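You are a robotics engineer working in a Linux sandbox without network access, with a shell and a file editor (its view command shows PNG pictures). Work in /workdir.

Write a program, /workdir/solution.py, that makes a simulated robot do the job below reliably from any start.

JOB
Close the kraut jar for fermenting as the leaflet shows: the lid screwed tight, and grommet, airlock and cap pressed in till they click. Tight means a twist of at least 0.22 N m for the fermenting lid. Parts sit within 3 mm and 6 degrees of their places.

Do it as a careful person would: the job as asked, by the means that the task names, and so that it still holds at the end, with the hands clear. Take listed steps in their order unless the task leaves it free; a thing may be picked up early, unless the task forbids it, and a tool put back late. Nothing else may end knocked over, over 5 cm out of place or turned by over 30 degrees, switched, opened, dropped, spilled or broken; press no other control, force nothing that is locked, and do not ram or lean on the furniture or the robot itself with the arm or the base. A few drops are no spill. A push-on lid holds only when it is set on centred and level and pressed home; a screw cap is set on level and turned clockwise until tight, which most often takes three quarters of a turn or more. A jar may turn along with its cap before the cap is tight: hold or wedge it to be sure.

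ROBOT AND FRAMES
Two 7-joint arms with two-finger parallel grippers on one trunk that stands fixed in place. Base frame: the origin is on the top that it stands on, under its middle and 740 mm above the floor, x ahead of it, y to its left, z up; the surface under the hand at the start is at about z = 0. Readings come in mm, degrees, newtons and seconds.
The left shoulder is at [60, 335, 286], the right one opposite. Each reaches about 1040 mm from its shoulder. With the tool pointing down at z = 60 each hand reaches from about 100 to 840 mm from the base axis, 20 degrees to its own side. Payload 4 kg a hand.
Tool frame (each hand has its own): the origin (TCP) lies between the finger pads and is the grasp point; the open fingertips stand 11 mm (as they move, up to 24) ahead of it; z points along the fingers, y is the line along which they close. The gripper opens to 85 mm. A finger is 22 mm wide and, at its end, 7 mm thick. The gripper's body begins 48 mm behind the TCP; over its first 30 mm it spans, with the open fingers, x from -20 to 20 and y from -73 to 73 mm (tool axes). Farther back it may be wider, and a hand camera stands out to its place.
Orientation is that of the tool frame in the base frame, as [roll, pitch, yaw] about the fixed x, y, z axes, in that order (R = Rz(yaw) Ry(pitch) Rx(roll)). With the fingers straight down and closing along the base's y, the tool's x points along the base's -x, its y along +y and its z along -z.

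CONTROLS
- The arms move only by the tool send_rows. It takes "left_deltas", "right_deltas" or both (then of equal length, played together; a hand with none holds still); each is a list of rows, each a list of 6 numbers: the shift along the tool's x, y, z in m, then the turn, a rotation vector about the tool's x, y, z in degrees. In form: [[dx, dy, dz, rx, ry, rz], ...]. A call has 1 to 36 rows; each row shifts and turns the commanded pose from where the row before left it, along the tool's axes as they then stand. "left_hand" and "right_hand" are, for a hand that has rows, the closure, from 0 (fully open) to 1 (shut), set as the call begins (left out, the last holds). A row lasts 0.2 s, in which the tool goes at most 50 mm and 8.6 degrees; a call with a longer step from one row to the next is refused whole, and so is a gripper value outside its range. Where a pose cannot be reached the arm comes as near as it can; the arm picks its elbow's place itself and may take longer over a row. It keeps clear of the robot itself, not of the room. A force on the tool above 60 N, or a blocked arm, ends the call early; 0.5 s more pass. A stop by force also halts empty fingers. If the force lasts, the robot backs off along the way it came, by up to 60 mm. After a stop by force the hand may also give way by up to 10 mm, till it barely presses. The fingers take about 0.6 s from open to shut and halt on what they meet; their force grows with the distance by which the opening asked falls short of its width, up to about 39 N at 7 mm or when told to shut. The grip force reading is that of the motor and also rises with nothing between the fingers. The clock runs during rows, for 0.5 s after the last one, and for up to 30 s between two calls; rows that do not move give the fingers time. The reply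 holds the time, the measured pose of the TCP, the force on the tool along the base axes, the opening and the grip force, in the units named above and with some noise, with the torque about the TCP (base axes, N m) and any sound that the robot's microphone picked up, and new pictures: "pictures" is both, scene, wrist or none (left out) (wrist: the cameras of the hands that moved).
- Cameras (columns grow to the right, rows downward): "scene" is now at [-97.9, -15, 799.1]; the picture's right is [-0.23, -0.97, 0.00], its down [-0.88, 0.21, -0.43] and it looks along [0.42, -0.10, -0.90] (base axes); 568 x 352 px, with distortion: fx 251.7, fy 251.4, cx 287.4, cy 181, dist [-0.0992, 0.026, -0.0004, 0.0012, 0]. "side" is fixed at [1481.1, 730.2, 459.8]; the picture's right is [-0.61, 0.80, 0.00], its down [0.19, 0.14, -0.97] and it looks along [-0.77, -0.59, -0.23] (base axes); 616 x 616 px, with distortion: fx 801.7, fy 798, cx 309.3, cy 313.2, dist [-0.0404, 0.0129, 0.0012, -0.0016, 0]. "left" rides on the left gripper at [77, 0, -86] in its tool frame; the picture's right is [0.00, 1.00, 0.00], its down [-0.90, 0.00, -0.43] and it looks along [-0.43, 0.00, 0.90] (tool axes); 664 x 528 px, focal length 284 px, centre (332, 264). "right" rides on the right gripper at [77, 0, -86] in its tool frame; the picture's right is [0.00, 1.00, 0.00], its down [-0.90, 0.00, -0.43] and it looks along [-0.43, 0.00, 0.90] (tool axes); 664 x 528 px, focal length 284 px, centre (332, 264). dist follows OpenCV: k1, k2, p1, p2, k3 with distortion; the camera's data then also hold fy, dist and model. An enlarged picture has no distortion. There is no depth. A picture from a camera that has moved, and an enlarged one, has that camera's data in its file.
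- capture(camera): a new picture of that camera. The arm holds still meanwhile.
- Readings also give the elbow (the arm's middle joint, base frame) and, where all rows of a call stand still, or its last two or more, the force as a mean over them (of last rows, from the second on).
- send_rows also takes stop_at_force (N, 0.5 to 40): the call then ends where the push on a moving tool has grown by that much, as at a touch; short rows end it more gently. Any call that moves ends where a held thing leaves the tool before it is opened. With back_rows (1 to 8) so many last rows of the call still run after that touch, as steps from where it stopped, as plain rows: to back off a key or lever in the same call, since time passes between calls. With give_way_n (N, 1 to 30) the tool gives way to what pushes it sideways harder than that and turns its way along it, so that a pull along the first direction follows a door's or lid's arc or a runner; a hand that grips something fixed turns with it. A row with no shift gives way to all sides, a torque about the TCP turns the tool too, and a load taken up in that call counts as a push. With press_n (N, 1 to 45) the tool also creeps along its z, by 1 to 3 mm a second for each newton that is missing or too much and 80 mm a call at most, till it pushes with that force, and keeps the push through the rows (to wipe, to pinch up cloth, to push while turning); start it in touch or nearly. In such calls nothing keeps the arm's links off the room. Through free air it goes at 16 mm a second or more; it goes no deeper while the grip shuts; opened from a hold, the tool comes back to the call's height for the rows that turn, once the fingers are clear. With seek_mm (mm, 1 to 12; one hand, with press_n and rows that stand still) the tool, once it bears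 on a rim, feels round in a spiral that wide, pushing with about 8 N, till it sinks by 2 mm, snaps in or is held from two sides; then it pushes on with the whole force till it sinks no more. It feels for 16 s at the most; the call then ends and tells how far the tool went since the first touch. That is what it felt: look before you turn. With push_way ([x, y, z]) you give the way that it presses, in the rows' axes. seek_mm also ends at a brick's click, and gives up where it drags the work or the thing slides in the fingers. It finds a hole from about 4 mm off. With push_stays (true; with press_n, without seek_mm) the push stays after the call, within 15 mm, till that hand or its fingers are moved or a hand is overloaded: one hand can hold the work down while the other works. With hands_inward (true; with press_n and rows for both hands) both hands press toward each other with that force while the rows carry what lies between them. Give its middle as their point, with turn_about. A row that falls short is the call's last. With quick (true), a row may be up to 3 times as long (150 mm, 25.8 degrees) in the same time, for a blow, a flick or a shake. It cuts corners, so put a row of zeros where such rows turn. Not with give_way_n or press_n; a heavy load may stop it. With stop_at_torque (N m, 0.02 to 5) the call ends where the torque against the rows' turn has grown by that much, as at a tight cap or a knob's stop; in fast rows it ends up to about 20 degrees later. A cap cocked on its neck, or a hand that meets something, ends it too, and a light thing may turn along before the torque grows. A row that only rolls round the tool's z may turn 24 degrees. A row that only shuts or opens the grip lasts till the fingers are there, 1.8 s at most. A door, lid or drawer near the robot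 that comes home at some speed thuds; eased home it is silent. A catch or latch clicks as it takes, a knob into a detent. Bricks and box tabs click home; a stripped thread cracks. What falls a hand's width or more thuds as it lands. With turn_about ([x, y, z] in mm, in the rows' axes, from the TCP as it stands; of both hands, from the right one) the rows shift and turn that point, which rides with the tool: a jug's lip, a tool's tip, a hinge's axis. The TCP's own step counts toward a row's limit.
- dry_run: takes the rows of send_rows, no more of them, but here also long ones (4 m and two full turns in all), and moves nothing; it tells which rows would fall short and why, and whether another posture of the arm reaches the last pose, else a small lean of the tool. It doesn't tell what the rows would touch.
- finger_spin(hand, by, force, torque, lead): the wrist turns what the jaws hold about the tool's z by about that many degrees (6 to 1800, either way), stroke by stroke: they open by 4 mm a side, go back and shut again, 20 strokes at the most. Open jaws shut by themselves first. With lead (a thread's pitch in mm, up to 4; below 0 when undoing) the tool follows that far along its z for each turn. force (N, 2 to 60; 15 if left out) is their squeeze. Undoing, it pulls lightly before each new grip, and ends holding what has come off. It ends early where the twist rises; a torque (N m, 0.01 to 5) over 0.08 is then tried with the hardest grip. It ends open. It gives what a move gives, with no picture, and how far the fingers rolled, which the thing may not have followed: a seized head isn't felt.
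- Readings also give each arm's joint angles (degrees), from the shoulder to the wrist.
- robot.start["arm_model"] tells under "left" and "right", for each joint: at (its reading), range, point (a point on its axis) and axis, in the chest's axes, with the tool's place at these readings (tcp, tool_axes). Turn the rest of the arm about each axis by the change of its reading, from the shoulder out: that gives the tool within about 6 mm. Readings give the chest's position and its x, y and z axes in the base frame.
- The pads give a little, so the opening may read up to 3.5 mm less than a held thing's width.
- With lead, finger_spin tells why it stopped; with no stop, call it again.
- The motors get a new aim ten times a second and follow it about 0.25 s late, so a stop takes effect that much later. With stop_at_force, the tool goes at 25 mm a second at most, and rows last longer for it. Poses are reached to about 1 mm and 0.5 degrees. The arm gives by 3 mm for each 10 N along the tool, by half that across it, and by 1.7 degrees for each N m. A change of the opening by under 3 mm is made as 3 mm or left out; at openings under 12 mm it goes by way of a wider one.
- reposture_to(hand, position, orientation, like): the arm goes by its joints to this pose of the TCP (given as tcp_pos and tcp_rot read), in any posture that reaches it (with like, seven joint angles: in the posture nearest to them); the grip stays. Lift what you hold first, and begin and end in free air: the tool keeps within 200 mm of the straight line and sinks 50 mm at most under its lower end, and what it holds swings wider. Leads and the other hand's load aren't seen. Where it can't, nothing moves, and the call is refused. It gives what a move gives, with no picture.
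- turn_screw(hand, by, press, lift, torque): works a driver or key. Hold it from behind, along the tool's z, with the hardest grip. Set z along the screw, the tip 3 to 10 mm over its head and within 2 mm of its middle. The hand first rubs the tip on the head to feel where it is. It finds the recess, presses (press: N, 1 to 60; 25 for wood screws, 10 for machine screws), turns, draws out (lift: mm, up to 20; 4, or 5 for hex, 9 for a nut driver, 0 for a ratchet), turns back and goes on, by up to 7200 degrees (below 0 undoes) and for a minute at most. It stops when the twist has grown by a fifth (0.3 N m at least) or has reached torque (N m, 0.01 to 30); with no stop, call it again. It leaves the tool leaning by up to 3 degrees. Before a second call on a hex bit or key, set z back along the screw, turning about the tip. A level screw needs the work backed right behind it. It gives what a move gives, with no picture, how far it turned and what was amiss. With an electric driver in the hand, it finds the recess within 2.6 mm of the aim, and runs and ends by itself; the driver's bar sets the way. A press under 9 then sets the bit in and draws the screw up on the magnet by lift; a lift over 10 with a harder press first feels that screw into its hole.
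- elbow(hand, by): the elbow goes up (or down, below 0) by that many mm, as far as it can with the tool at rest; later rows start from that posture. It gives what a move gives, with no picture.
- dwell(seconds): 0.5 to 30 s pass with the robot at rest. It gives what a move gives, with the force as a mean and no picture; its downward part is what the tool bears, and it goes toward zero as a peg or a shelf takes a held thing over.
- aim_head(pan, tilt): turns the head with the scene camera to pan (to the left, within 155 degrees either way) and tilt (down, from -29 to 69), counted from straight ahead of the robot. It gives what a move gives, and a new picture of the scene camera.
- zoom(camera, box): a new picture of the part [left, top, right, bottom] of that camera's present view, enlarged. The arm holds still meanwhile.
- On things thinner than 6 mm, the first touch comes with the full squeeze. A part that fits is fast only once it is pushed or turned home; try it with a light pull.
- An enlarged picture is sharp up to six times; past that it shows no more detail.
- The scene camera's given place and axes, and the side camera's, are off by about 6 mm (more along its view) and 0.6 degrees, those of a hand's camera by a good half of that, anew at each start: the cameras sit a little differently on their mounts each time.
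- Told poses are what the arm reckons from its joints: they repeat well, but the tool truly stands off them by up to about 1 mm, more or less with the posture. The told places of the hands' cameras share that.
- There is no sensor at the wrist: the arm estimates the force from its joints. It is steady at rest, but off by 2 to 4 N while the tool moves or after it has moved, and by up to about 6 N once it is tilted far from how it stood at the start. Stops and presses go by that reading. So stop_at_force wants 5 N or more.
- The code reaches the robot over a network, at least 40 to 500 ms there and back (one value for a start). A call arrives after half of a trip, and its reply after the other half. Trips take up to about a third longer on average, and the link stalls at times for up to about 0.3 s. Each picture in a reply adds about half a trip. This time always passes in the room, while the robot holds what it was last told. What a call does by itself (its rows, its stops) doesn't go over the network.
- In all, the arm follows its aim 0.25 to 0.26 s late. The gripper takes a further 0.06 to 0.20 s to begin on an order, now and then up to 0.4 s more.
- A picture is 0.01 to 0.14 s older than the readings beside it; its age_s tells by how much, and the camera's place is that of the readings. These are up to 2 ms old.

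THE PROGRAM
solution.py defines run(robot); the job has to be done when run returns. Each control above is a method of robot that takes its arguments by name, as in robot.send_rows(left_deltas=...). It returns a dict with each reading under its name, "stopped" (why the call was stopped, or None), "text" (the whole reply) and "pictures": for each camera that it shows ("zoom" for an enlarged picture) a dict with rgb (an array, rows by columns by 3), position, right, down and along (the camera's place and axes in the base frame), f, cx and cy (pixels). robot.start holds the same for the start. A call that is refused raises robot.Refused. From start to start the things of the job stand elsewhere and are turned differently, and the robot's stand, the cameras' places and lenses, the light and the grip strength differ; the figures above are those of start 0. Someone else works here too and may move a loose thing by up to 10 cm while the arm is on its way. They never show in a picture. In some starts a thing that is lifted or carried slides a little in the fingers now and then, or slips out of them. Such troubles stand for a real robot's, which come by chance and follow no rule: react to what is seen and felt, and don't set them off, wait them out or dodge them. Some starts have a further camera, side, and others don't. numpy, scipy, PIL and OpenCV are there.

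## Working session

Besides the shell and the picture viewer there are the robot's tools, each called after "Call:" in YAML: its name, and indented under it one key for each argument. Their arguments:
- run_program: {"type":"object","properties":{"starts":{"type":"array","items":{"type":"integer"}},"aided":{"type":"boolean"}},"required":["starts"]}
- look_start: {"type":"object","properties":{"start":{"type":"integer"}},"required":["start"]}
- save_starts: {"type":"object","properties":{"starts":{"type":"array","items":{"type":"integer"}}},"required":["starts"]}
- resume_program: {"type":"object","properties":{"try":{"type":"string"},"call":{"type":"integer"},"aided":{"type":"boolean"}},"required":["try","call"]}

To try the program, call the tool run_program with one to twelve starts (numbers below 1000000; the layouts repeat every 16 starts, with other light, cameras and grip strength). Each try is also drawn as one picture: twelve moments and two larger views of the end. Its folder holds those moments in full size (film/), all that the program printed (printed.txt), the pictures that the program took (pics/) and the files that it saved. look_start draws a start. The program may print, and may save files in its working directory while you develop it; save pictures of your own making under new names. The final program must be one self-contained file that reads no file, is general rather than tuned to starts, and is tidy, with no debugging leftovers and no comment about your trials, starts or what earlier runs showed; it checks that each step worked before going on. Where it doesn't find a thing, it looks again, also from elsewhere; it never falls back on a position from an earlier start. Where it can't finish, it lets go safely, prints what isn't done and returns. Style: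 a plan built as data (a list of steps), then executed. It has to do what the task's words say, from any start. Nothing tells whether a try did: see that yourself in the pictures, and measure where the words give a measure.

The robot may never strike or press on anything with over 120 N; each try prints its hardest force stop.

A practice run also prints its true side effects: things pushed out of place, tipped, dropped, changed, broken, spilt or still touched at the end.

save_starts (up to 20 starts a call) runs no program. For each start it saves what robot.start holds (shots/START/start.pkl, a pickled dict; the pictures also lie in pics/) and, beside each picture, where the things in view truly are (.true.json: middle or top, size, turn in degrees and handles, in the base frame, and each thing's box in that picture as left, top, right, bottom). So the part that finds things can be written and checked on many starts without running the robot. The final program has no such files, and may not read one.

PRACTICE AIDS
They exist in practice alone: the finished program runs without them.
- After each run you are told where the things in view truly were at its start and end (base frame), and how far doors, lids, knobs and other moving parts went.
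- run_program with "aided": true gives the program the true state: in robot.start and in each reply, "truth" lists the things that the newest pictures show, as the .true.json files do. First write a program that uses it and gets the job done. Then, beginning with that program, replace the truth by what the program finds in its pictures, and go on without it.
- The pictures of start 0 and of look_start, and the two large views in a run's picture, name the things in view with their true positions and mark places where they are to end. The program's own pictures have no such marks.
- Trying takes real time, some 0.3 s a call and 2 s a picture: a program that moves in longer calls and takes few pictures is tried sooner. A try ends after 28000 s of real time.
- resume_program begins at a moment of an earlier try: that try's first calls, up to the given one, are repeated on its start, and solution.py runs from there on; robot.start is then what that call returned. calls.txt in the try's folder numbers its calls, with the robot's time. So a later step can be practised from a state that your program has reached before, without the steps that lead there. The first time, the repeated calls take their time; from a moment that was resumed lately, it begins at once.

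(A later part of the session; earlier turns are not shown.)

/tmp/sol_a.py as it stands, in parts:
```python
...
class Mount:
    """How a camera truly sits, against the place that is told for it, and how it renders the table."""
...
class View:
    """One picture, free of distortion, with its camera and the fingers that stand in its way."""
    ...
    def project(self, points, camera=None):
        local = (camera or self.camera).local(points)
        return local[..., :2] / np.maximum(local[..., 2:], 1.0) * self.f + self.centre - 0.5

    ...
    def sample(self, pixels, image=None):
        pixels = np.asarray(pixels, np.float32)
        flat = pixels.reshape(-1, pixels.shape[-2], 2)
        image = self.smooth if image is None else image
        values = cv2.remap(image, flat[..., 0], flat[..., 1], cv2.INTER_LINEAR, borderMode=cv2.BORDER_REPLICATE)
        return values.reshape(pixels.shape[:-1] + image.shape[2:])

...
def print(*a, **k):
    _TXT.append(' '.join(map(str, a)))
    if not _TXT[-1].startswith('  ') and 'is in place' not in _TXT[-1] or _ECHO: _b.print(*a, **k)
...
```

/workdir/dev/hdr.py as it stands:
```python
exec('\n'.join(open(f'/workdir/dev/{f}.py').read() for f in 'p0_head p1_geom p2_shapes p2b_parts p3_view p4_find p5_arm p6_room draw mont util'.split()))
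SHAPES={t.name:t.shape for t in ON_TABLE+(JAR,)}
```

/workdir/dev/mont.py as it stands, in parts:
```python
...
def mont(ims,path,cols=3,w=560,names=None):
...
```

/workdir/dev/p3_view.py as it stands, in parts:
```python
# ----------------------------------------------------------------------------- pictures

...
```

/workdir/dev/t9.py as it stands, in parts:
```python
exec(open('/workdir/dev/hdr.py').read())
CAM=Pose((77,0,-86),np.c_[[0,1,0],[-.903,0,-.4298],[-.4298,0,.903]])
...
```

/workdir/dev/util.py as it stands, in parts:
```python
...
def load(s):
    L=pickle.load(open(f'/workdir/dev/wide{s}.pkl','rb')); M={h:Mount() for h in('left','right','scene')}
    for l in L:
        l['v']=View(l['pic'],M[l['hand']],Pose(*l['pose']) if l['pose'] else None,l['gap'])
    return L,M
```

```bash
cd /workdir; cat > dev/refs.py <<'E'
import sys,pickle,glob,numpy as np
np.set_printoptions(precision=0,suppress=True,linewidth=200)
L=pickle.load(open(glob.glob('/workdir/runs/%s*'%sys.argv[1])[0]+'/rec.pkl','rb'))
for i in range(int(sys.argv[2]),min(len(L),int(sys.argv[3])+1)):
    n,k,r=L[i]
    if n=='reposture_to':
        h=k['hand']
        print(i,h,np.array(k['position']),np.array(k['orientation']),'like',np.array(k['like']),'->',r if isinstance(r,str) else (np.array(r[h+'_joint angles']),r['t'],str(r['stopped'] or '')[:60]))
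E
python dev/refs.py 029_start4 245 266; echo; grep -v "^     #" runs/029_start6/trace.txt | cut -c1-200 | awk '!/REFUSED/' | sed -n 30,140p | uniq -c | head -120
```

```text
246 right [ 301. -219.  175.] [-180.    0. -135.] like [  24.    6.   -0.  129.    0.   46. -160.] -> (array([  30.,    5.,    6.,  129.,   -0.,   46., -159.]), 544.5, '')
247 right [ 375. -188.  115.] [-180.   -0. -135.] like [  24.   22.   -0.  121.    0.   37. -159.] -> (array([  25.,   22.,    1.,  121.,   -1.,   37., -158.]), 546.0, '')
254 right [ 375. -187.  266.] [ 180.    0. -135.] like [  30.    8.    6.  106.   -1.   66. -158.] -> (array([  30.,    8.,    7.,  106.,   -1.,   66., -158.]), 558.2, '')
255 right [469.  89. 260.] [-148.   29.  -77.] like [ 46.  18.   4. 110. -34.  13. -97.] -> (array([ 46.,  18.,   5., 110., -35.,  13., -96.]), 562.8, '')
256 right [518. 106. 273.] [-116.  -14.  -65.] like [ 62.  29.   2. 113. -66. -41. -37.] -> it found no way there; nothing moved
257 right [412.  33. 321.] [-148.   29.  -77.] like [  46.    4.    4.  116.  -19.   20. -112.] -> (array([  48.,    4.,    7.,  116.,  -18.,   20., -112.]), 564.5, '')
258 right [493. 119. 280.] [-116.   -6.  -62.] like [ 64.  26.   3. 116. -59. -36. -49.] -> it found no way there; nothing moved
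259 right [494. 118. 329.] [-112.   -8.  -61.] like [ 64.  21.   3. 116. -59. -37. -45.] -> it found no way there; nothing moved
260 right [356. -23. 381.] [-148.   29.  -77.] like [  47.  -11.    5.  117.   -9.   33. -122.] -> (array([  46.,  -11.,    4.,  117.,  -10.,   33., -121.]), 566.1, '')
261 right [427. 131. 370.] [-120.   19.  -53.] like [ 57.   9.   3. 117. -40.  -9. -76.] -> it found no way there; nothing moved
262 right [427. 131. 370.] [-120.   19.  -53.] like [ 57.   9.   3. 117. -40.  -9. -76.] -> it found no way there; nothing moved
263 right [426. 127. 402.] [-117.   17.  -51.] like [ 57.   6.   3. 117. -39.  -9. -73.] -> it found no way there; nothing moved
264 right [426. 123. 456.] [-110.   13.  -47.] like [ 57.   2.   3. 116. -39. -10. -68.] -> it found no way there; nothing moved
265 right [428. 122. 525.] [-103.    7.  -44.] like [ 57.  -2.   3. 113. -38. -11. -61.] -> it found no way there; nothing moved
266 right [427. 131. 370.] [-120.   19.  -53.] like [ 57.   9.   3. 117. -40.  -9. -76.] -> it found no way there; nothing moved

      1   #94 t265 plan seal left cost 1 lean 0 open 29 [ 22.  26.   0. 114.   0.  40.  -7.]
      1   #98 t271 measure left seal 0.95 [429.4 218.5   0. ] tilt 0.0 change [-0.1  1.   0. ]
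      1   #101 t278 grip seal 10.4 40.9 [420.1 183.8  28.3] [ -0.2 -35.6  28.3]
      1   #105 t284 in hand seal 0.92 slid [1.1 0.4 1. ] tipped [-2.2  0.2  0.5] gap 10.4
      1   #108 t287 in hand seal 0.93 slid [-0.1  0.6 -0.2] tipped [-0.1 -0.   0.1] gap 10.4
      1   #117 t303 inspect seal 0.79 [439.9 -11.  133.1] tilt 0.7 from jar [0.1 0.5]
      1   #134 t333 inspect seal 0.86 [439.1 -10.9 125.9] tilt 0.3 from jar [-0.7  0.5]
      1 the seal is in place
      1   #134 t333 plan lid right cost 28 lean 15 open 64 [22. 64.  0. 33.  2. 68. -7.]
      1   #139 t344 measure right lid 0.93 [799.6 -47.2   0. ] tilt 0.0 change [-2.5  0.6  0. ]
      1   #142 t351 grip lid 46.0 40.7 [798.  -47.9  46.5] [-10.4  -0.1  45.4]
      1 lid: the lid left the fingers
      1   #157 t391 make sure lid [763.2 -28.5  19. ] [763.2 -27.1   0. ] tilt 0.0
      1   #157 t391 plan lid right cost 18 lean 15 open 64 [22. 58.  0. 46. -2. 61.  9.]
      1   #160 t399 measure right lid 0.92 [763.1 -26.9   0. ] tilt 0.0 change [ 0.5 -0.5  0. ]
      1   #163 t407 grip lid 46.3 41.1 [762.2 -27.2  47.4] [-11.2  -0.   46.1]
      1 lid: the lid left the fingers
      1   #180 t460 make sure lid [679.4  32.   19. ] [680.8  30.6   0. ] tilt 0.0
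      1   #180 t460 plan lid left cost 8 lean 0 open 64 [26. 64.  0. 33.  0. 84.  4.]
      1   #183 t468 measure left lid 0.89 [680.7  30.2   0. ] tilt 0.0 change [-0.7  0.4  0. ]
      1   #186 t476 grip lid 45.5 40.8 [680.7  30.4  44.7] [ 0.2 -0.1 44.7]
      1   #190 t482 in hand lid 0.94 slid [-0.4 -0.1  0.1] tipped [0.3 0.4 0. ] gap 45.5
      1   #192 t484 measure left seal 0.95 [439.6 -11.  126.2] tilt 0.4 change [ 0.6 -0.1  0.3]
      1   #194 t486 in hand lid 0.90 slid [0.2 0.2 5.7] tipped [-0.2  0.2  0. ] gap 45.5
      1   #203 t502 inspect lid 0.85 [439.5 -11.3 127.2] tilt 0.4 from jar [-0.2  0.2]
      1   #214 t572 inspect lid 0.73 [439.2 -11.2 121.2] tilt 0.6 from jar [-0.6  0.2]
      1 the lid is in place
      1   #214 t572 plan grommet right cost 3 lean 0 open 46 [ 81.  32.  -0. 100.  -0.  47.  -6.]
      1   #219 t583 measure right grommet 0.88 [129.  123.2   0. ] tilt 0.0 change [-2.3  3.5  0. ]
      1   #222 t590 grip grommet 23.1 0.1 [128.9 123.5  36. ] [-0.1  0.  36. ]
      1 grommet: the grommet left the fingers
      1   #239 t633 make sure grommet [ 40.7 128.9  10. ] [ 39.1 128.9   0. ] tilt 0.0
      1   #239 t633 plan grommet right cost 15 lean 0 open 46 [ 93.  32.   0. 100.  -0.  48.  -3.]
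      1   #242 t642 measure right grommet 0.88 [ 39.2 128.7   0. ] tilt 0.0 change [ 0.7 -1.   0. ]
      1   #245 t648 grip grommet 23.9 5.9 [ 39.  129.   36.2] [-0.3 -0.1 36.2]
      1   #249 t655 in hand grommet 0.85 slid [-0.6  0.7  1.2] tipped [-0.8  0.3 -0. ] gap 23.9
      1   #251 t657 measure right lid 0.95 [438.7 -10.3 121.3] tilt 0.2 change [ 0.5 -0.6  0.1]
      1   #253 t659 in hand grommet 0.85 slid [ 0.1 -0.  -0.2] tipped [-0.   0.3  0. ] gap 23.9
      1   #262 t676 inspect grommet 0.88 [438.9  -9.6 151.6] tilt 1.1 from jar [0.2 0.3]
      1   #280 t708 inspect grommet 0.89 [438.7  -9.6 150. ] tilt 0.9 from jar [0.  0.3]
      1 the grommet is in place
      1   #280 t708 plan cup left cost 49 lean 40 open 56 [  41.   32.    0.  139. -108.   36.  -14.]
      1   #285 t720 measure left cup 0.70 [ 195.3 -142.5   19. ] tilt 90.0 change [-5.2  1.8  0. ]
      1   #288 t728 grip cup 38.7 40.6 [205.5 -94.9  31.9] [-28.9   0.1  41.3]
      1 cup: the left arm has no clear way
      1   #298 t745 in hand cup 0.55 slid [-1.6  1.8  2. ] tipped [-1.4  0.   0.4] gap 38.5
      1   #300 t747 measure left grommet 0.00 [439.8 -11.1 150. ] tilt 0.9 change [0. 0. 0.]
      1   #302 t748 in hand cup 0.63 slid [4.1 0.  4. ] tipped [-0.1  4.4  0.1] gap 38.5
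      1 cup: it stands on a rim
      1   #310 t761 in hand cup 0.59 slid [ 0.2 -0.1  0.5] tipped [ 0.1  0.2 -0. ] gap 38.5
      1   #312 t763 measure left grommet 0.00 [439.8 -11.1 150. ] tilt 0.9 change [0. 0. 0.]
      1   #314 t764 in hand cup 0.59 slid [ 0.3 -0.2 -0.2] tipped [ 0.2 -0.1  0.4] gap 38.5
      1 cup: it stands on a rim
      1   #321 t775 in hand cup 0.65 slid [-0.1  0.3 -0.3] tipped [-0.3 -0.  -0.4] gap 38.5
      1 cup: there is no place for the cup
      1   #322 t775 in hand cup 0.52 slid [-2.7  0.6 -4.3] tipped [-0.6 -4.1 -0.1] gap 38.5
      1 cup: there is no place for the cup
      1   #323 t775 in hand cup 0.68 slid [ 2.8 -0.   4.4] tipped [-0.1  4.1  0.1] gap 38.5
      1 cup: there is no place for the cup
      1   #324 t775 in hand cup 0.59 slid [ 0.1 -0.1  0.1] tipped [ 0.1  0.1 -0. ] gap 38.5
      1 cup: there is no place for the cup
      1   #325 t775 in hand cup 0.48 slid [0. 0. 0.] tipped [0. 0. 0.] gap 38.5
      1 cup: there is no place for the cup
      1   #326 t775 in hand cup 0.55 slid [-3.2 -0.7 -4.9] tipped [ 0.5 -4.7  0.3] gap 38.5
      1 cup: there is no place for the cup
      1   #327 t775 in hand cup 0.64 slid [2.8 0.1 4.4] tipped [-0.2  4.2  0. ] gap 38.5
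      1 cup: there is no place for the cup
      1   #328 t775 in hand cup 0.68 slid [ 0.5 -0.   0.4] tipped [0.  0.5 0. ] gap 38.5
      1 cup: there is no place for the cup
      1   #329 t775 in hand cup 0.65 slid [-0.3  0.1 -0.2] tipped [-0.1 -0.2 -0. ] gap 38.5
      1 cup: there is no place for the cup
      1   #330 t775 in hand cup 0.65 slid [-3.1 -0.3 -4.4] tipped [ 0.2 -4.3  0.1] gap 38.5
      1 cup: there is no place for the cup
      1   #331 t775 in hand cup 0.67 slid [ 2.9 -0.1  4.3] tipped [0.  4.2 0.1] gap 38.5
      1 cup: there is no place for the cup
      1   #332 t775 in hand cup 0.70 slid [-2.9  0.2 -4.6] tipped [-0.2 -4.3 -0. ] gap 38.5
      1 cup: there is no place for the cup
      1   #333 t775 in hand cup 0.61 slid [2.8 0.1 4.3] tipped [-0.1  4.1  0. ] gap 38.5
      1 cup: there is no place for the cup
      1   #334 t775 in hand cup 0.86 slid [ 0.5 -0.   0.6] tipped [0.  0.6 0. ] gap 38.5
      1 cup: there is no place for the cup
      1   #335 t775 in hand cup 0.75 slid [-0.1  0.1 -0.3] tipped [-0.1 -0.2 -0. ] gap 38.5
      1 cup: there is no place for the cup
      1   #336 t775 in hand cup 0.68 slid [-0.1  0.1  0. ] tipped [-0.1 -0.  -0. ] gap 38.5
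      1 cup: there is no place for the cup
      1   #337 t775 in hand cup 0.76 slid [ 0.1  0.  -0.1] tipped [-0.  0. -0.] gap 38.5
      1 cup: there is no place for the cup
      1   #338 t775 in hand cup 0.75 slid [-0.  0. -0.] tipped [-0. -0.  0.] gap 38.5
      1 cup: there is no place for the cup
      1   #339 t775 in hand cup 0.61 slid [-3.2 -0.3 -4.3] tipped [ 0.2 -4.4  0.1] gap 38.5
      1 cup: there is no place for the cup
      1   #340 t775 in hand cup 0.64 slid [ 3.  -0.1  4.3] tipped [0.1 4.2 0.1] gap 38.5
      1 cup: there is no place for the cup
      1   #341 t775 in hand cup 0.76 slid [0.3 0.1 0.3] tipped [-0.1  0.3  0. ] gap 38.5
      1 cup: there is no place for the cup
      1   #342 t775 in hand cup 0.70 slid [ 0.  -0.1  0. ] tipped [0.1 0.  0. ] gap 38.5
      1 cup: there is no place for the cup
      1   #343 t775 in hand cup 0.74 slid [ 0.  -0.2  0. ] tipped [0.2 0.  0. ] gap 38.5
      1 cup: there is no place for the cup
      1   #344 t775 in hand cup 0.74 slid [0.  0.2 0.1] tipped [-0.2  0.1 -0. ] gap 38.5
      1 cup: there is no place for the cup
      1   #345 t775 in hand cup 0.57 slid [-3.2  0.1 -4.9] tipped [-0.1 -4.7 -0. ] gap 38.5
      1 cup: there is no place for the cup
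      1   #346 t775 in hand cup 0.61 slid [ 0. -0.  0.] tipped [0. 0. 0.] gap 38.5
      1 cup: there is no place for the cup
      1   #347 t775 in hand cup 0.61 slid [ 2.8 -0.2  4.3] tipped [0.1 4.1 0.1] gap 38.5
      1 there is no place for the cup
      1 not done: cup, bell, cap
```

View /workdir/runs/029_start5/film.png

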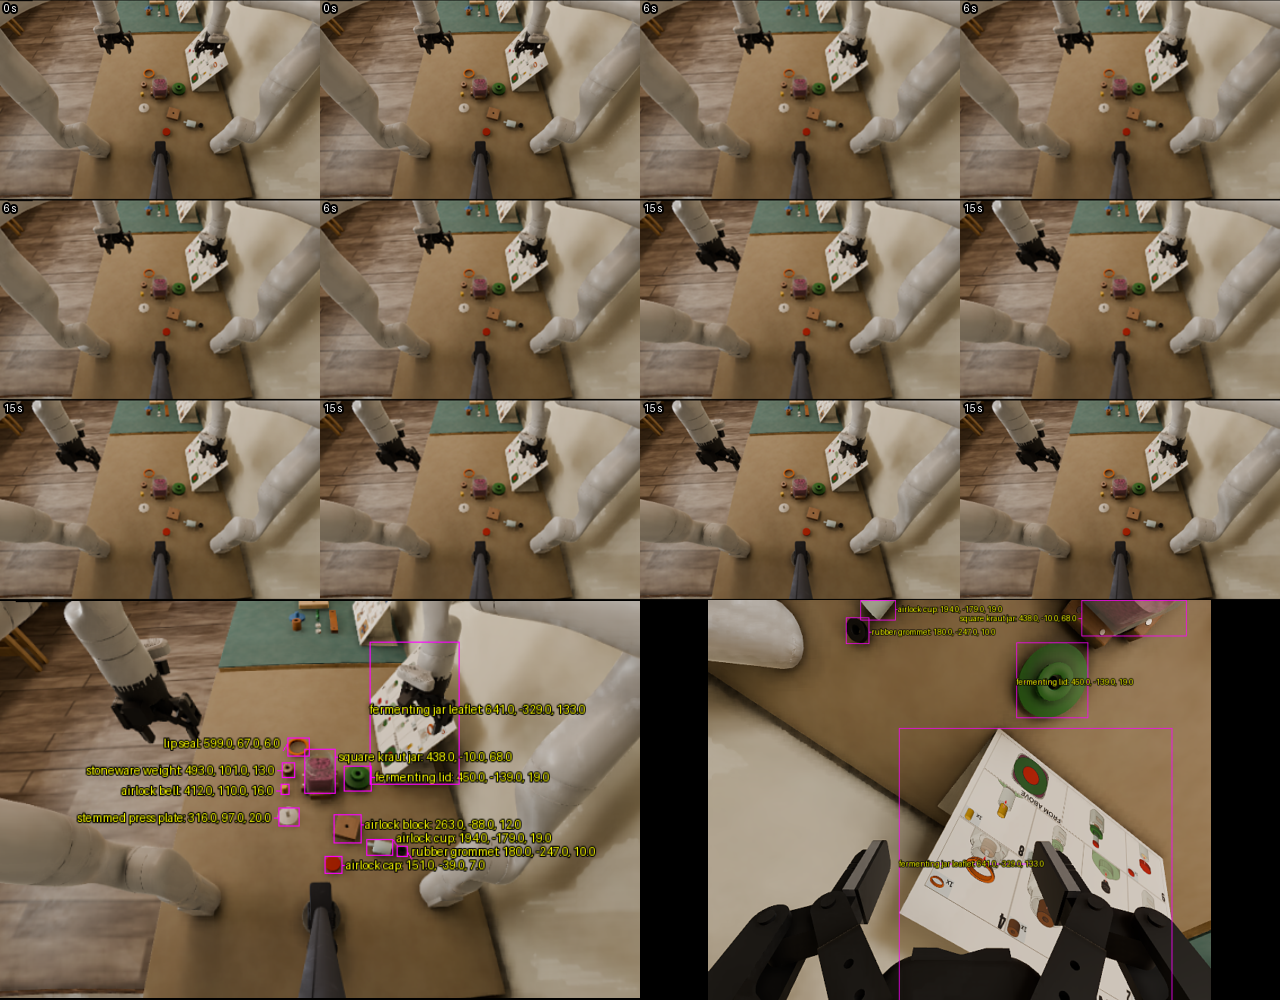

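```bash
cd /workdir; python dev/refs.py 029_start5 1 5; python - <<'E'
import pickle,numpy as np
np.set_printoptions(precision=0,suppress=True,linewidth=200)
for s in range(16):
    r=pickle.load(open(f'shots/{s}/start.pkl','rb'))
    print(s,'R',np.array(r['right_joint angles']),np.array(r['right_elbow']),np.array(r['right_tcp_pos']),'L',np.array(r['left_joint angles']),np.array(r['left_elbow']),np.array(r['left_tcp_pos']))
L=pickle.load(open('runs/029_start5/rec.pkl','rb'))
for n,k,r in L: print(n, r['right_joint angles'],r['right_elbow'],r['text'][:400] if 'text' in r else '')
E
cat runs/029_start5/printed.txt | tail -20
```

```text
1 right [ 300. -290.  400.] [-180.   -0.    0.] like [  9. -10.  -0.  98.  -0.  92.  -9.] -> (array([-18.,  18., -39.,  92.,  15.,  79., 114.]), 3.7, 'stopped (right hand): the arm was blocked (upper arm on some')
2 right [ 300. -290.  400.] [-180.   -0.    0.] like [  9. -10.  -0.  98.  -0.  92.  -9.] -> (array([-16.,  17., -36.,  92.,  14.,  80., 102.]), 6.2, 'stopped (right hand): the arm was blocked (upper arm on some')
3 left [300. 290. 400.] [-180.   -0.    0.] like [  9. -10.   0.  98.  -0.  92.  -9.] -> (array([  6., -10.,  -3.,  98.,  -0.,  92.,  -8.]), 14.9, '')
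0 R [-27.  32. -68.  80.  29.  87. 141.] [ 249. -436.  646.] [ 491. -234.  324.] L [ -0.  14. -30.  83.   7.  85. 150.] [155. 337. 696.] [425. 177. 360.]
1 R [-14.  18. -51.  81.  14.  88. 143.] [ 178. -366.  688.] [ 426. -172.  370.] L [ 16.   9. -23.  84.   4.  88. 140.] [121. 318. 702.] [359. 113. 382.]
2 R [-19.  26. -48.  84.  19.  79. 150.] [ 226. -395.  667.] [ 490. -235.  298.] L [ -8.  16. -43.  83.  11.  85. 145.] [174. 353. 690.] [428. 169. 354.]
3 R [  9.  21. -28.  86.  10.  75. 142.] [ 208. -313.  679.] [ 444. -120.  292.] L [ -4.  18. -37.  93.  11.  73. 146.] [183. 345. 688.] [428. 169. 288.]
4 R [  36.   30.   63.   87.  -27.   80. -151.] [ 239. -212.  648.] [ 513. -356.  279.] L [ 25.  13. -18.  84.   4.  84. 136.] [147. 295. 696.] [369.  74. 354.]
5 R [-25.  24. -49.  90.  18.  75. 154.] [ 205. -406.  674.] [ 475. -266.  283.] L [-14.  18. -52.  81.  14.  88. 144.] [176. 368. 689.] [425. 176. 371.]
6 R [ -9.  18. -45.  86.  13.  82. 144.] [ 181. -357.  688.] [ 428. -168.  335.] L [ 20.   9. -20.  86.   3.  85. 140.] [124. 313. 701.] [361. 105. 367.]
7 R [  8.   7. -12.  90.   2.  82. 161.] [ 113. -328.  703.] [ 405. -218.  353.] L [ -2.   8. -24.  88.   3.  84. 158.] [119. 338. 702.] [407. 214. 361.]
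8 R [  0.  20. -36.  89.  12.  75. 142.] [ 203. -336.  682.] [ 437. -142.  291.] L [-35.  19. -70.  95.  18.  79. 142.] [164. 413. 685.] [405. 220. 316.]
9 R [  1.  21. -39.  82.  13.  82. 140.] [ 205. -335.  681.] [ 441. -131.  327.] L [-30.  33. -73.  81.  32.  89. 139.] [251. 453. 640.] [486. 244. 327.]
10 R [ 15.   3. -18.  92.   1.  85. 147.] [  84. -329.  706.] [ 343. -155.  368.] L [  5.  15. -26.  80.   7.  86. 149.] [166. 326. 693.] [431. 159. 362.]
11 R [-23.  25. -51.  86.  20.  78. 150.] [ 219. -405.  668.] [ 484. -248.  295.] L [-10.  18. -47.  87.  14.  80. 143.] [186. 360. 686.] [429. 166. 326.]
12 R [-20.  28. -53.  83.  23.  80. 146.] [ 241. -405.  658.] [ 495. -226.  295.] L [ -0.  18. -35.  86.  10.  80. 145.] [183. 337. 688.] [433. 154. 323.]
13 R [  5.   8. -15.  90.   2.  83. 160.] [ 116. -331.  703.] [ 406. -216.  353.] L [  1.  17. -32.  86.   9.  80. 147.] [177. 333. 690.] [432. 158. 326.]
14 R [-36.  20. -75.  87.  19.  88. 142.] [ 163. -418.  684.] [ 406. -217.  364.] L [  8.   6. -28.  88.   3.  87. 144.] [101. 330. 705.] [350. 138. 380.]
15 R [  5.  23. -36.  86.  14.  76. 139.] [ 220. -324.  675.] [ 445. -117.  289.] L [  1.  14. -28.  90.   7.  78. 150.] [162. 334. 694.] [425. 176. 317.]
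start [-24.9, 23.5, -48.7, 90.1, 18.2, 74.6, 153.7] [205.2, -405.8, 674.0] t: 0.0
left_tcp_pos: [424.6, 176.1, 370.8]
left_tcp_rot: [180.0, 0.0, -180.0]
left_wrist_force: [0.0, 0.0, 0.0]
left_ft_torque: [0.0, 0.0, 0.0]
left_finger_gap: 85.3
left_grip_force: 0.2
left_joint angles: [-14.4, 17.5, -51.7, 80.8, 13.6, 88.2, 143.5]
left_elbow: [176.1, 368.0, 689.0]
right_tcp_pos: [474.7, -265.7, 282.8]
right_tcp_rot: [180.0, 0.0, -180.0]
right_wrist_force: [0.0, 0.0, 0.0]
right
reposture_to [-17.7, 18.1, -39.2, 91.9, 14.6, 78.7, 114.2] [179.1, -375.2, 687.0] t: 3.7
left_tcp_pos: [424.6, 176.0, 370.8]
left_tcp_rot: [180.0, 0.0, -180.0]
left_wrist_force: [-0.3, -0.4, -0.1]
left_ft_torque: [0.05, -0.05, -0.02]
left_finger_gap: 85.3
left_grip_force: 0.1
left_joint angles: [-14.4, 17.5, -51.7, 80.8, 13.6, 88.2, 143.5]
left_elbow: [176.1, 368.0, 689.0]
right_tcp_pos: [437.6, -273.1, 293.9]
right_tcp_rot: [-174.7, 0.6, 138.1]
right_wrist_force: [1.7, -1.4, 0
reposture_to [-15.6, 17.3, -36.5, 92.3, 13.5, 80.3, 101.8] [175.1, -369.0, 689.2] t: 6.2
left_tcp_pos: [424.7, 176.0, 370.8]
left_tcp_rot: [180.0, 0.0, -180.0]
left_wrist_force: [-0.6, -0.3, 0.3]
left_ft_torque: [0.06, -0.07, -0.02]
left_finger_gap: 85.3
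left_grip_force: 0.0
left_joint angles: [-14.4, 17.5, -51.7, 80.8, 13.6, 88.2, 143.5]
left_elbow: [176.1, 368.0, 689.0]
right_tcp_pos: [425.9, -274.4, 295.2]
right_tcp_rot: [-173.1, 1.4, 125.2]
right_wrist_force: [1.6, -0.6, -2
reposture_to [-15.6, 17.3, -36.5, 92.4, 13.5, 80.2, 101.8] [175.1, -369.0, 689.2] t: 14.9
left_tcp_pos: [299.7, 289.5, 399.9]
left_tcp_rot: [-179.9, 0.1, -0.2]
left_wrist_force: [-0.5, -1.2, -0.5]
left_ft_torque: [0.28, -0.18, -0.04]
left_finger_gap: 85.3
left_grip_force: 0.0
left_joint angles: [6.1, -9.6, -2.6, 98.0, -0.3, 91.7, -8.4]
left_elbow: [-9.1, 343.1, 701.0]
right_tcp_pos: [425.8, -274.4, 294.9]
right_tcp_rot: [-173.1, 1.4, 125.2]
right_wrist_force: [1.0, 0.0, -1.5]
r
the right arm was stopped (right hand): the arm was blocked (upper arm on something outside); the commanded pose is now the measured one
the right arm was stopped (right hand): the arm was blocked (upper arm on something outside); the commanded pose is now the measured one
not done: plate, weight, plate, seal, lid, grommet, cup, bell, cap
calls 4 robot t 14.9 cpu 0 heard []
```

```bash
cd /workdir; ls shots/5/pics runs/029_start5/film; python - <<'E'
import cv2,numpy as np,glob
a=cv2.imread('shots/5/pics/000_scene.png'); a=cv2.resize(a,None,fx=2.2,fy=2.2,interpolation=cv2.INTER_CUBIC); cv2.imwrite('/tmp/a.png',a)
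E
python - <<'E'
import pickle
L=pickle.load(open('/workdir/runs/029_start5/rec.pkl','rb'))
print(L[1][2]['stopped']); print(L[1][2]['text'][-700:])
E
```

```text
runs/029_start5/film:
00_0s.png
01_0s.png
02_6s.png
03_6s.png
04_6s.png
05_6s.png
06_15s.png
07_15s.png
08_15s.png
09_15s.png
10_15s.png
11_15s.png

shots/5/pics:
000_left.json
000_left.png
000_left.true.json
000_right.json
000_right.png
000_right.true.json
000_scene.json
000_scene.png
000_scene.true.json
000_side.json
000_side.png
000_side.true.json
stopped (right hand): the arm was blocked (upper arm on something outside); the commanded pose is now the measured one
eft_elbow: [176.1, 368.0, 689.0]
right_tcp_pos: [437.6, -273.1, 293.9]
right_tcp_rot: [-174.7, 0.6, 138.1]
right_wrist_force: [1.7, -1.4, 0.1]
right_ft_torque: [0.17, 0.1, 0.25]
right_finger_gap: 85.3
right_grip_force: 0.2
right_joint angles: [-17.7, 18.1, -39.2, 91.9, 14.6, 78.7, 114.2]
right_elbow: [179.1, -375.2, 687.0]
the right upper arm leant on something, up to 60 N
chest position: [0.0, 0.0, 285.8]
chest axes: [[1.0, -0.0003, -0.0001], [0.0003, 1.0, 0.0], [0.0001, 0.0, 1.0]]
head pan, tilt: [-2.3, 60.4]
hardest press of base, trunk or arm so far: 58 N
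stops so far: 1
stopped (right hand): the arm was blocked (upper arm on something outside); the commanded pose is now the measured one
```

View /tmp/a.png

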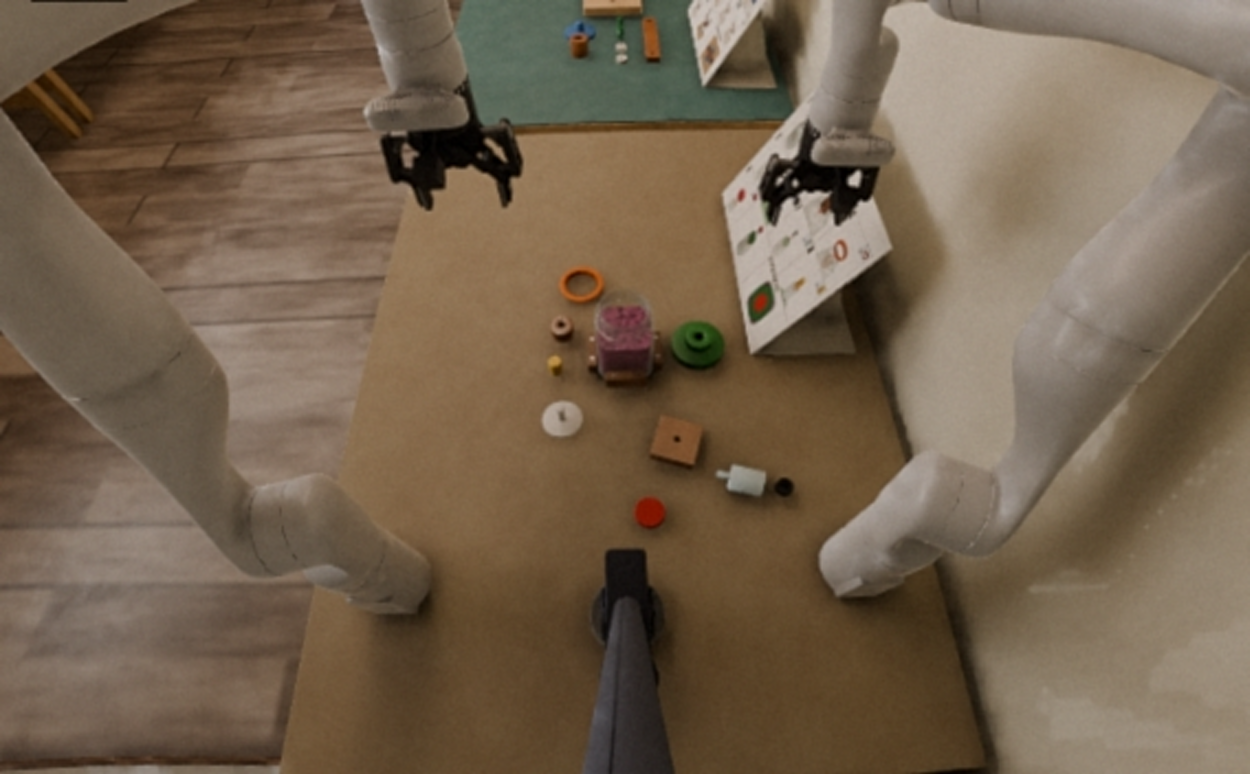

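```bash
cd /workdir; cat dev/util.py dev/mont.py; cat > /tmp/w.py <<'E'
exec(open('/workdir/dev/hdr.py').read())
ims=[]
for s in range(16):
    r=pickle.load(open(f'/workdir/shots/{s}/start.pkl','rb'))
    v=View(r['pictures']['scene'],Mount())
    # top-down rectified map x -250..1100, y -700..700
    X,Y=np.meshgrid(np.arange(1100,-250,-4.),np.arange(700,-700,-4.),indexing='ij')
    P=np.stack([X,Y,0*X],-1)
    im=v.sample(v.project(P),v.rgb).copy()
    for y in (-500,-450,-400,400,450,500):
        c=int((700-y)/4); im[::3,c]=(255,0,0) if abs(y)==450 else (0,0,255)
    for x in (60,500): im[int((1100-x)/4),::3]=(0,255,0)
    cv2.putText(im,str(s),(5,25),0,0.9,(255,255,0),2)
    ims.append(im)
g=np.vstack([np.hstack(ims[i:i+4]) for i in range(0,16,4)])
cv2.imwrite('/tmp/a.png',g[...,::-1])
E
python /tmp/w.py
```

```text
import pickle,sys,json,glob,time
np.set_printoptions(precision=2,suppress=True,linewidth=170)
KEY={'plate':'plate','weight':'weight','seal':'seal','lid':'lid','grommet':'grommet','cup':'cup','bell':'bell','cap':'cap','block':'block','jar':'jar','leaflet':'leaflet'}
def truth(s):
    th={}
    for f in glob.glob(f'/workdir/shots/{s%16}/pics/*.true.json'):
        for t in json.load(open(f))['things']:
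            n=t['name'].split()[-1]; th[n]=t
    return th
def true_pose(n,t):
    c=np.array(t['centre'],float)
    if t['tilt']>45:
        ax=heading(t['yaw']-90); return Pose(vec(c[0],c[1],19.4)-35*ax,turn_onto(UP,ax))
    return Pose([c[0],c[1],0],turn([0,0,t['yaw']]))
def load(s):
    L=pickle.load(open(f'/workdir/dev/wide{s}.pkl','rb')); M={h:Mount() for h in('left','right','scene')}
    for l in L:
        l['v']=View(l['pic'],M[l['hand']],Pose(*l['pose']) if l['pose'] else None,l['gap'])
    return L,M
import cv2,numpy as np
def mont(ims,path,cols=3,w=560,names=None):
    h=int(w*528/664); out=[]
    for k,i in enumerate(ims):
        s=min(w/i.shape[1],h/i.shape[0]); j=cv2.resize(np.ascontiguousarray(i),None,fx=s,fy=s,interpolation=cv2.INTER_AREA); c=np.zeros((h,w,3),np.uint8); c[:j.shape[0],:j.shape[1]]=j[:h,:w]
        if names: cv2.putText(c,str(names[k]),(4,16),0,.5,(0,255,255),1)
        out.append(c)
    while len(out)%cols: out.append(np.zeros_like(out[0]))
    cv2.imwrite(path,np.vstack([np.hstack(out[r:r+cols]) for r in range(0,len(out),cols)])[...,::-1])
```

View /tmp/a.png

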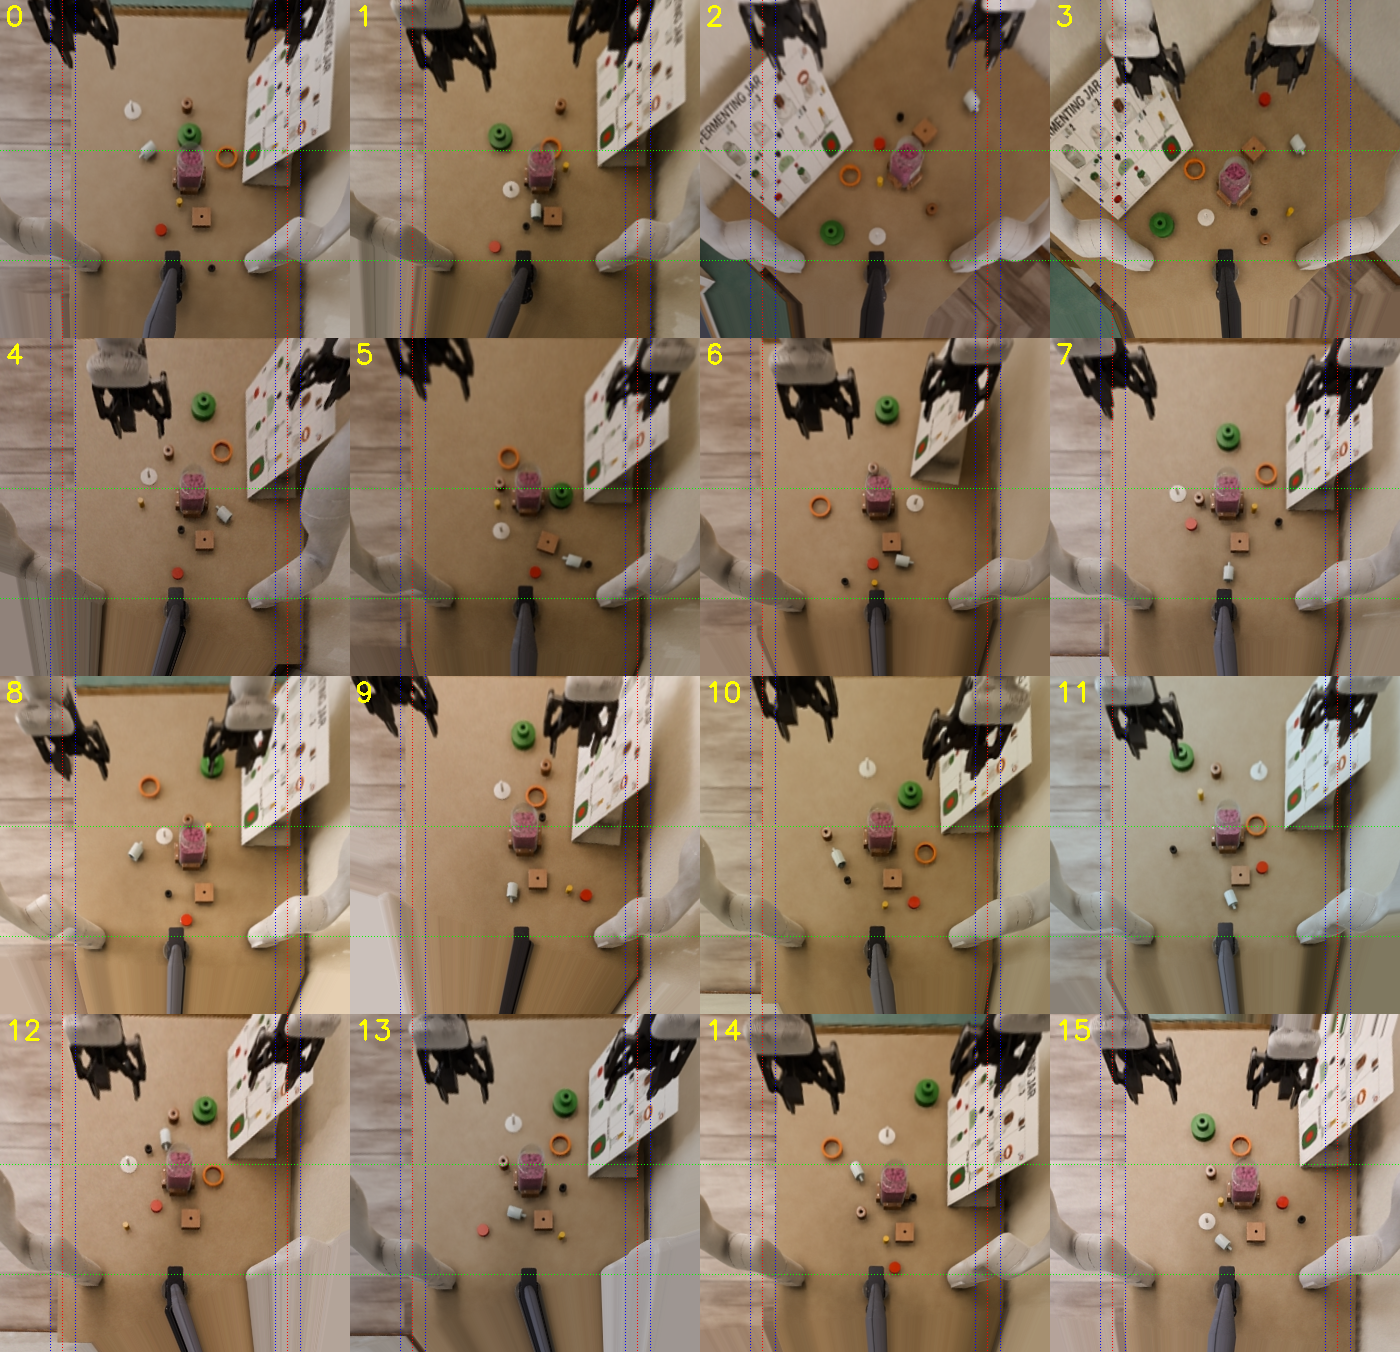

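```bash
cd /workdir; python - <<'E'
import cv2,numpy as np,glob
a=cv2.imread('shots/5/pics/000_side.png'); b=cv2.imread('runs/029_start5/film/05_6s.png'); print(a.shape,b.shape)
b=cv2.resize(b,None,fx=616/b.shape[0],fy=616/b.shape[0],interpolation=cv2.INTER_CUBIC)
cv2.imwrite('/tmp/a.png',np.hstack([a,b]))
E
python - <<'E'
import pickle,numpy as np
np.set_printoptions(precision=1,suppress=True,linewidth=200)
r=pickle.load(open('/workdir/shots/5/start.pkl','rb'))
print(r['arm_model']['right'])
E
grep -l "leant" runs/*/calls.txt runs/*/printed.txt 2>/dev/null; python - <<'E'
import pickle,glob
for f in sorted(glob.glob('/workdir/runs/*/rec.pkl')):
    L=pickle.load(open(f,'rb'))
    o=[(i,[l for l in r['text'].split('\n') if 'leant' in l or 'hardest press' in l]) for i,(n,k,r) in enumerate(L) if isinstance(r,dict) and 'leant' in r.get('text','')]
    last=[r for n,k,r in L if isinstance(r,dict) and 'hardest press' in r.get('text','')]
    print(f.split('/')[-2],len(L),o[:3],[l for l in last[-1]['text'].split('\n') if 'hardest' in l] if last else '')
E
```

```text
(616, 616, 3) (400, 640, 3)
{'at': [-24.94, 23.52, -48.75, 90.11, 18.15, 74.6, 153.68], 'range': [[-175.0, 175.0], [-126.0, 126.0], [-175.0, 175.0], [2.0, 145.0], [-175.0, 175.0], [-117.0, 117.0], [-175.0, 175.0]], 'point': [[60.0, -330.0, -128.3], [57.7, -334.9, 0.0], [131.2, -376.1, 192.9], [205.1, -405.8, 387.7], [383.1, -311.1, 334.5], [474.6, -265.7, 306.4], [474.7, -265.6, 138.9]], 'axis': [[0.0, 0.0, 1.0], [0.4217, 0.9068, 0.0], [-0.3619, 0.1683, -0.9169], [-0.347, 0.8886, 0.3001], [-0.8646, -0.4271, 0.2649], [-0.443, 0.8965, -0.0003], [-0.0008, 0.0, 1.0]], 'slides': [False, False, False, False, False, False, False], 'tcp': [474.8, -265.6, -3.1], 'tool_axes': [[-1.0, 0.0004, -0.0008], [0.0004, 1.0, 0.0], [0.0008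, 0.0, -1.0]]}
runs/003_start0/printed.txt
016_start0 318 [] 
016_start1 298 [] 
016_start2 291 [] 
016_start7 311 [] 
029_start10 366 [] 
029_start3 339 [] 
029_start4 376 [] 
029_start5 4 [(1, ['the right upper arm leant on something, up to 60 N', 'hardest press of base, trunk or arm so far: 58 N']), (2, ['the right upper arm leant on something, up to 64 N', 'hardest press of base, trunk or arm so far: 62 N']), (3, ['the right upper arm leant on something, up to 24 N', 'hardest press of base, trunk or arm so far: 62 N'])] ['hardest press of base, trunk or arm so far: 62 N']
029_start6 349 [(1, ['the right upper arm leant on something, up to 44 N', 'hardest press of base, trunk or arm so far: 37 N'])] ['hardest press of base, trunk or arm so far: 37 N']
029_start7 337 [] 
029_start8 353 [] 
029_start9 341 [] 
```

View /tmp/a.png

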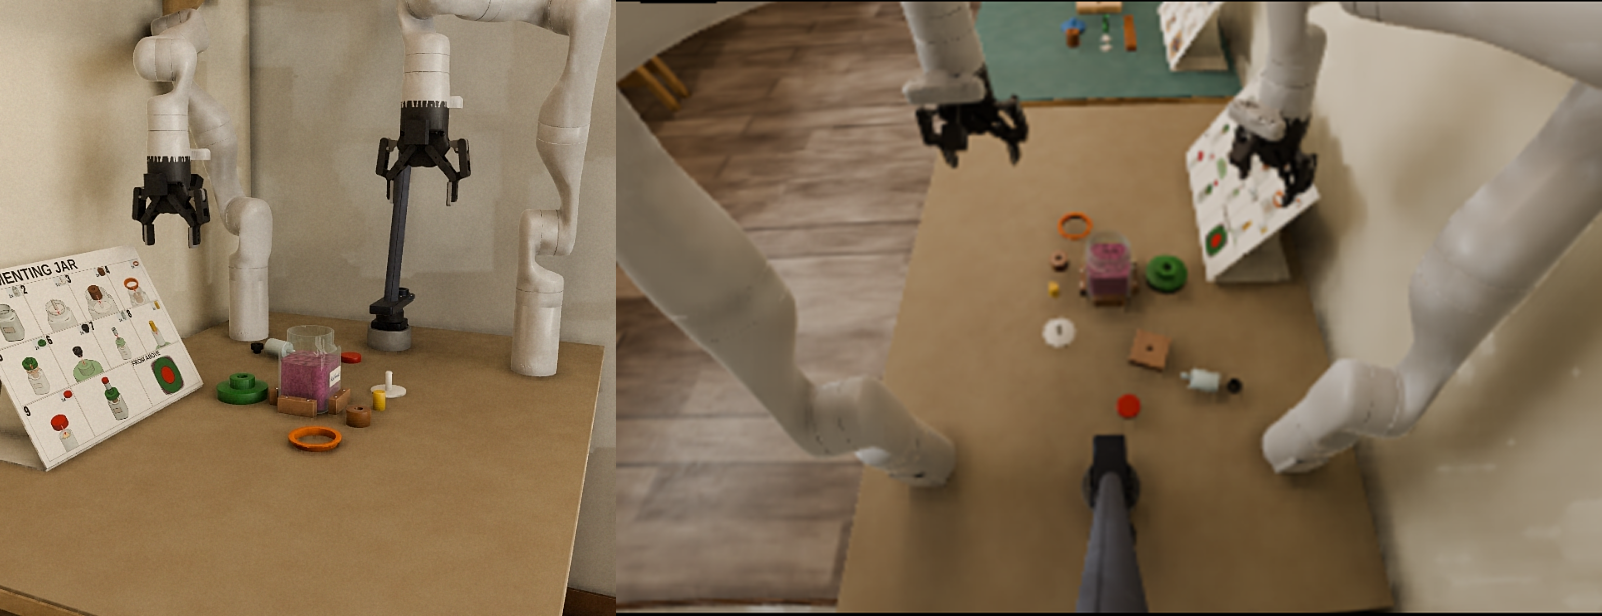

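```bash
cd /workdir
cat > solution.py <<'E'
def run(robot):
    for pan, tilt in ((-75, 10), (-130, 20), (130, 20)):
        robot.aim_head(pan=pan, tilt=tilt)
E
```

```text
(no output)
```

Call:
run_program:
  starts: [5,6,2]
  aided: true

```text
start 5: the program ran to its end; ended at 8 s after 3 calls; force stops 0; side effects: none; picture: runs/032_start5/film.png
truly, at the start (base frame, mm): stemmed press plate middle [316.0, 97.0, 20.0], turned -103.0 degrees; stoneware weight middle [493.0, 101.0, 13.0], turned 75.0 degrees; lip seal middle [599.0, 67.0, 6.0], turned -40.0 degrees; airlock bell middle [412.0, 110.0, 16.0], turned 94.0 degrees; fermenting lid middle [450.0, -139.0, 19.0], turned 45.0 degrees; rubber grommet middle [180.0, -247.0, 10.0], turned -168.0 degrees; airlock cup middle [194.0, -179.0, 19.0], turned 163.0 degrees; airlock cap middle [151.0, -39.0, 7.0], turned -82.0 degrees; fermenting jar leaflet middle [641.0, -329.0, 133.0], turned 180.0 degrees; square kraut jar middle [438.0, -10.0, 68.0], turned 180.0 degrees; airlock block middle [263.0, -88.0, 12.0], turned 162.0 degrees
truly, at the end (base frame, mm): stemmed press plate middle [316.0, 97.0, 20.0], turned -103.0 degrees; stoneware weight middle [493.0, 101.0, 13.0], turned 75.0 degrees; lip seal middle [599.0, 67.0, 6.0], turned -40.0 degrees; airlock bell middle [412.0, 110.0, 16.0], turned 94.0 degrees; fermenting lid middle [450.0, -139.0, 19.0], turned 45.0 degrees; rubber grommet middle [180.0, -247.0, 10.0], turned -168.0 degrees; airlock cup middle [194.0, -179.0, 19.0], turned 163.0 degrees; airlock cap middle [151.0, -39.0, 7.0], turned -82.0 degrees; fermenting jar leaflet middle [641.0, -329.0, 133.0], turned 180.0 degrees; square kraut jar middle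 [438.0, -10.0, 68.0], turned 180.0 degrees; airlock block middle [263.0, -88.0, 12.0], turned 162.0 degrees

start 6: the program ran to its end; ended at 8 s after 3 calls; force stops 0; side effects: none; picture: runs/032_start6/film.png
truly, at the start (base frame, mm): stemmed press plate middle [438.0, -156.0, 20.0], turned -120.0 degrees; stoneware weight middle [564.0, 8.0, 13.0], turned 100.0 degrees; lip seal middle [428.0, 220.0, 6.0], turned -47.0 degrees; airlock bell middle [119.0, 7.0, 16.0], turned 105.0 degrees; fermenting lid middle [799.0, -47.0, 19.0], turned 119.0 degrees; rubber grommet middle [128.0, 123.0, 10.0], turned 111.0 degrees; airlock cup middle [203.0, -110.0, 19.0], turned -168.0 degrees; airlock cap middle [199.0, 14.0, 7.0], turned 103.0 degrees; square kraut jar middle [438.0, -10.0, 68.0], turned 180.0 degrees; airlock block middle [278.0, -60.0, 12.0], turned 180.0 degrees; fermenting jar leaflet middle [731.0, -267.0, 133.0], turned 170.0 degrees
truly, at the end (base frame, mm): stemmed press plate middle [438.0, -156.0, 20.0], turned -120.0 degrees; stoneware weight middle [564.0, 8.0, 13.0], turned 100.0 degrees; lip seal middle [428.0, 220.0, 6.0], turned -47.0 degrees; airlock bell middle [119.0, 7.0, 16.0], turned 105.0 degrees; fermenting lid middle [799.0, -47.0, 19.0], turned 119.0 degrees; rubber grommet middle [128.0, 123.0, 10.0], turned 111.0 degrees; airlock cup middle [203.0, -110.0, 19.0], turned -168.0 degrees; airlock cap middle [199.0, 14.0, 7.0], turned 103.0 degrees; square kraut jar middle [438.0, -10.0, 68.0], turned 180.0 degrees; airlock block middle [278.0, -60.0, 12.0], turned 180.0 degrees; fermenting jar leaflet middle [731.0, -267.0, 133.0], turned 170.0 degrees

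start 2: the program ran to its end; ended at 8 s after 3 calls; force stops 0; side effects: none; picture: runs/032_start2/film.png
truly, at the start (base frame, mm): stemmed press plate middle [156.0, -2.0, 20.0], turned -41.0 degrees; stoneware weight middle [255.0, -212.0, 13.0], turned -164.0 degrees; lip seal middle [392.0, 104.0, 6.0], turned 79.0 degrees; airlock bell middle [363.0, -13.0, 16.0], turned 103.0 degrees; fermenting lid middle [167.0, 173.0, 19.0], turned -111.0 degrees; rubber grommet middle [614.0, -91.0, 10.0], turned 88.0 degrees; airlock cup middle [662.0, -370.0, 19.0], turned 147.0 degrees; airlock cap middle [516.0, -11.0, 7.0], turned -49.0 degrees; square kraut jar middle [404.0, -107.0, 68.0], turned -45.0 degrees; airlock block middle [553.0, -185.0, 12.0], turned -45.0 degrees; fermenting jar leaflet middle [447.0, 310.0, 133.0], turned -44.0 degrees
truly, at the end (base frame, mm): stemmed press plate middle [156.0, -2.0, 20.0], turned -41.0 degrees; stoneware weight middle [255.0, -212.0, 13.0], turned -164.0 degrees; lip seal middle [392.0, 104.0, 6.0], turned 79.0 degrees; airlock bell middle [363.0, -13.0, 16.0], turned 103.0 degrees; fermenting lid middle [167.0, 173.0, 19.0], turned -111.0 degrees; rubber grommet middle [614.0, -91.0, 10.0], turned 88.0 degrees; airlock cup middle [662.0, -370.0, 19.0], turned 147.0 degrees; airlock cap middle [516.0, -11.0, 7.0], turned -49.0 degrees; square kraut jar middle [404.0, -107.0, 68.0], turned -45.0 degrees; airlock block middle [553.0, -185.0, 12.0], turned -45.0 degrees; fermenting jar leaflet middle [447.0, 310.0, 133.0], turned -44.0 degrees
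```

```bash
cd /workdir; python - <<'E'
exec(open('/workdir/dev/mont.py').read())
import glob
ims=[];n=[]
for s in (5,6,2):
    for f in sorted(glob.glob(f'runs/032_start{s}/pics/*scene.png'))[1:]:
        ims.append(cv2.imread(f)[...,::-1]); n.append(f[5:])
mont(ims,'/tmp/a.png',3,600,n)
E
```

```text
(no output)
```

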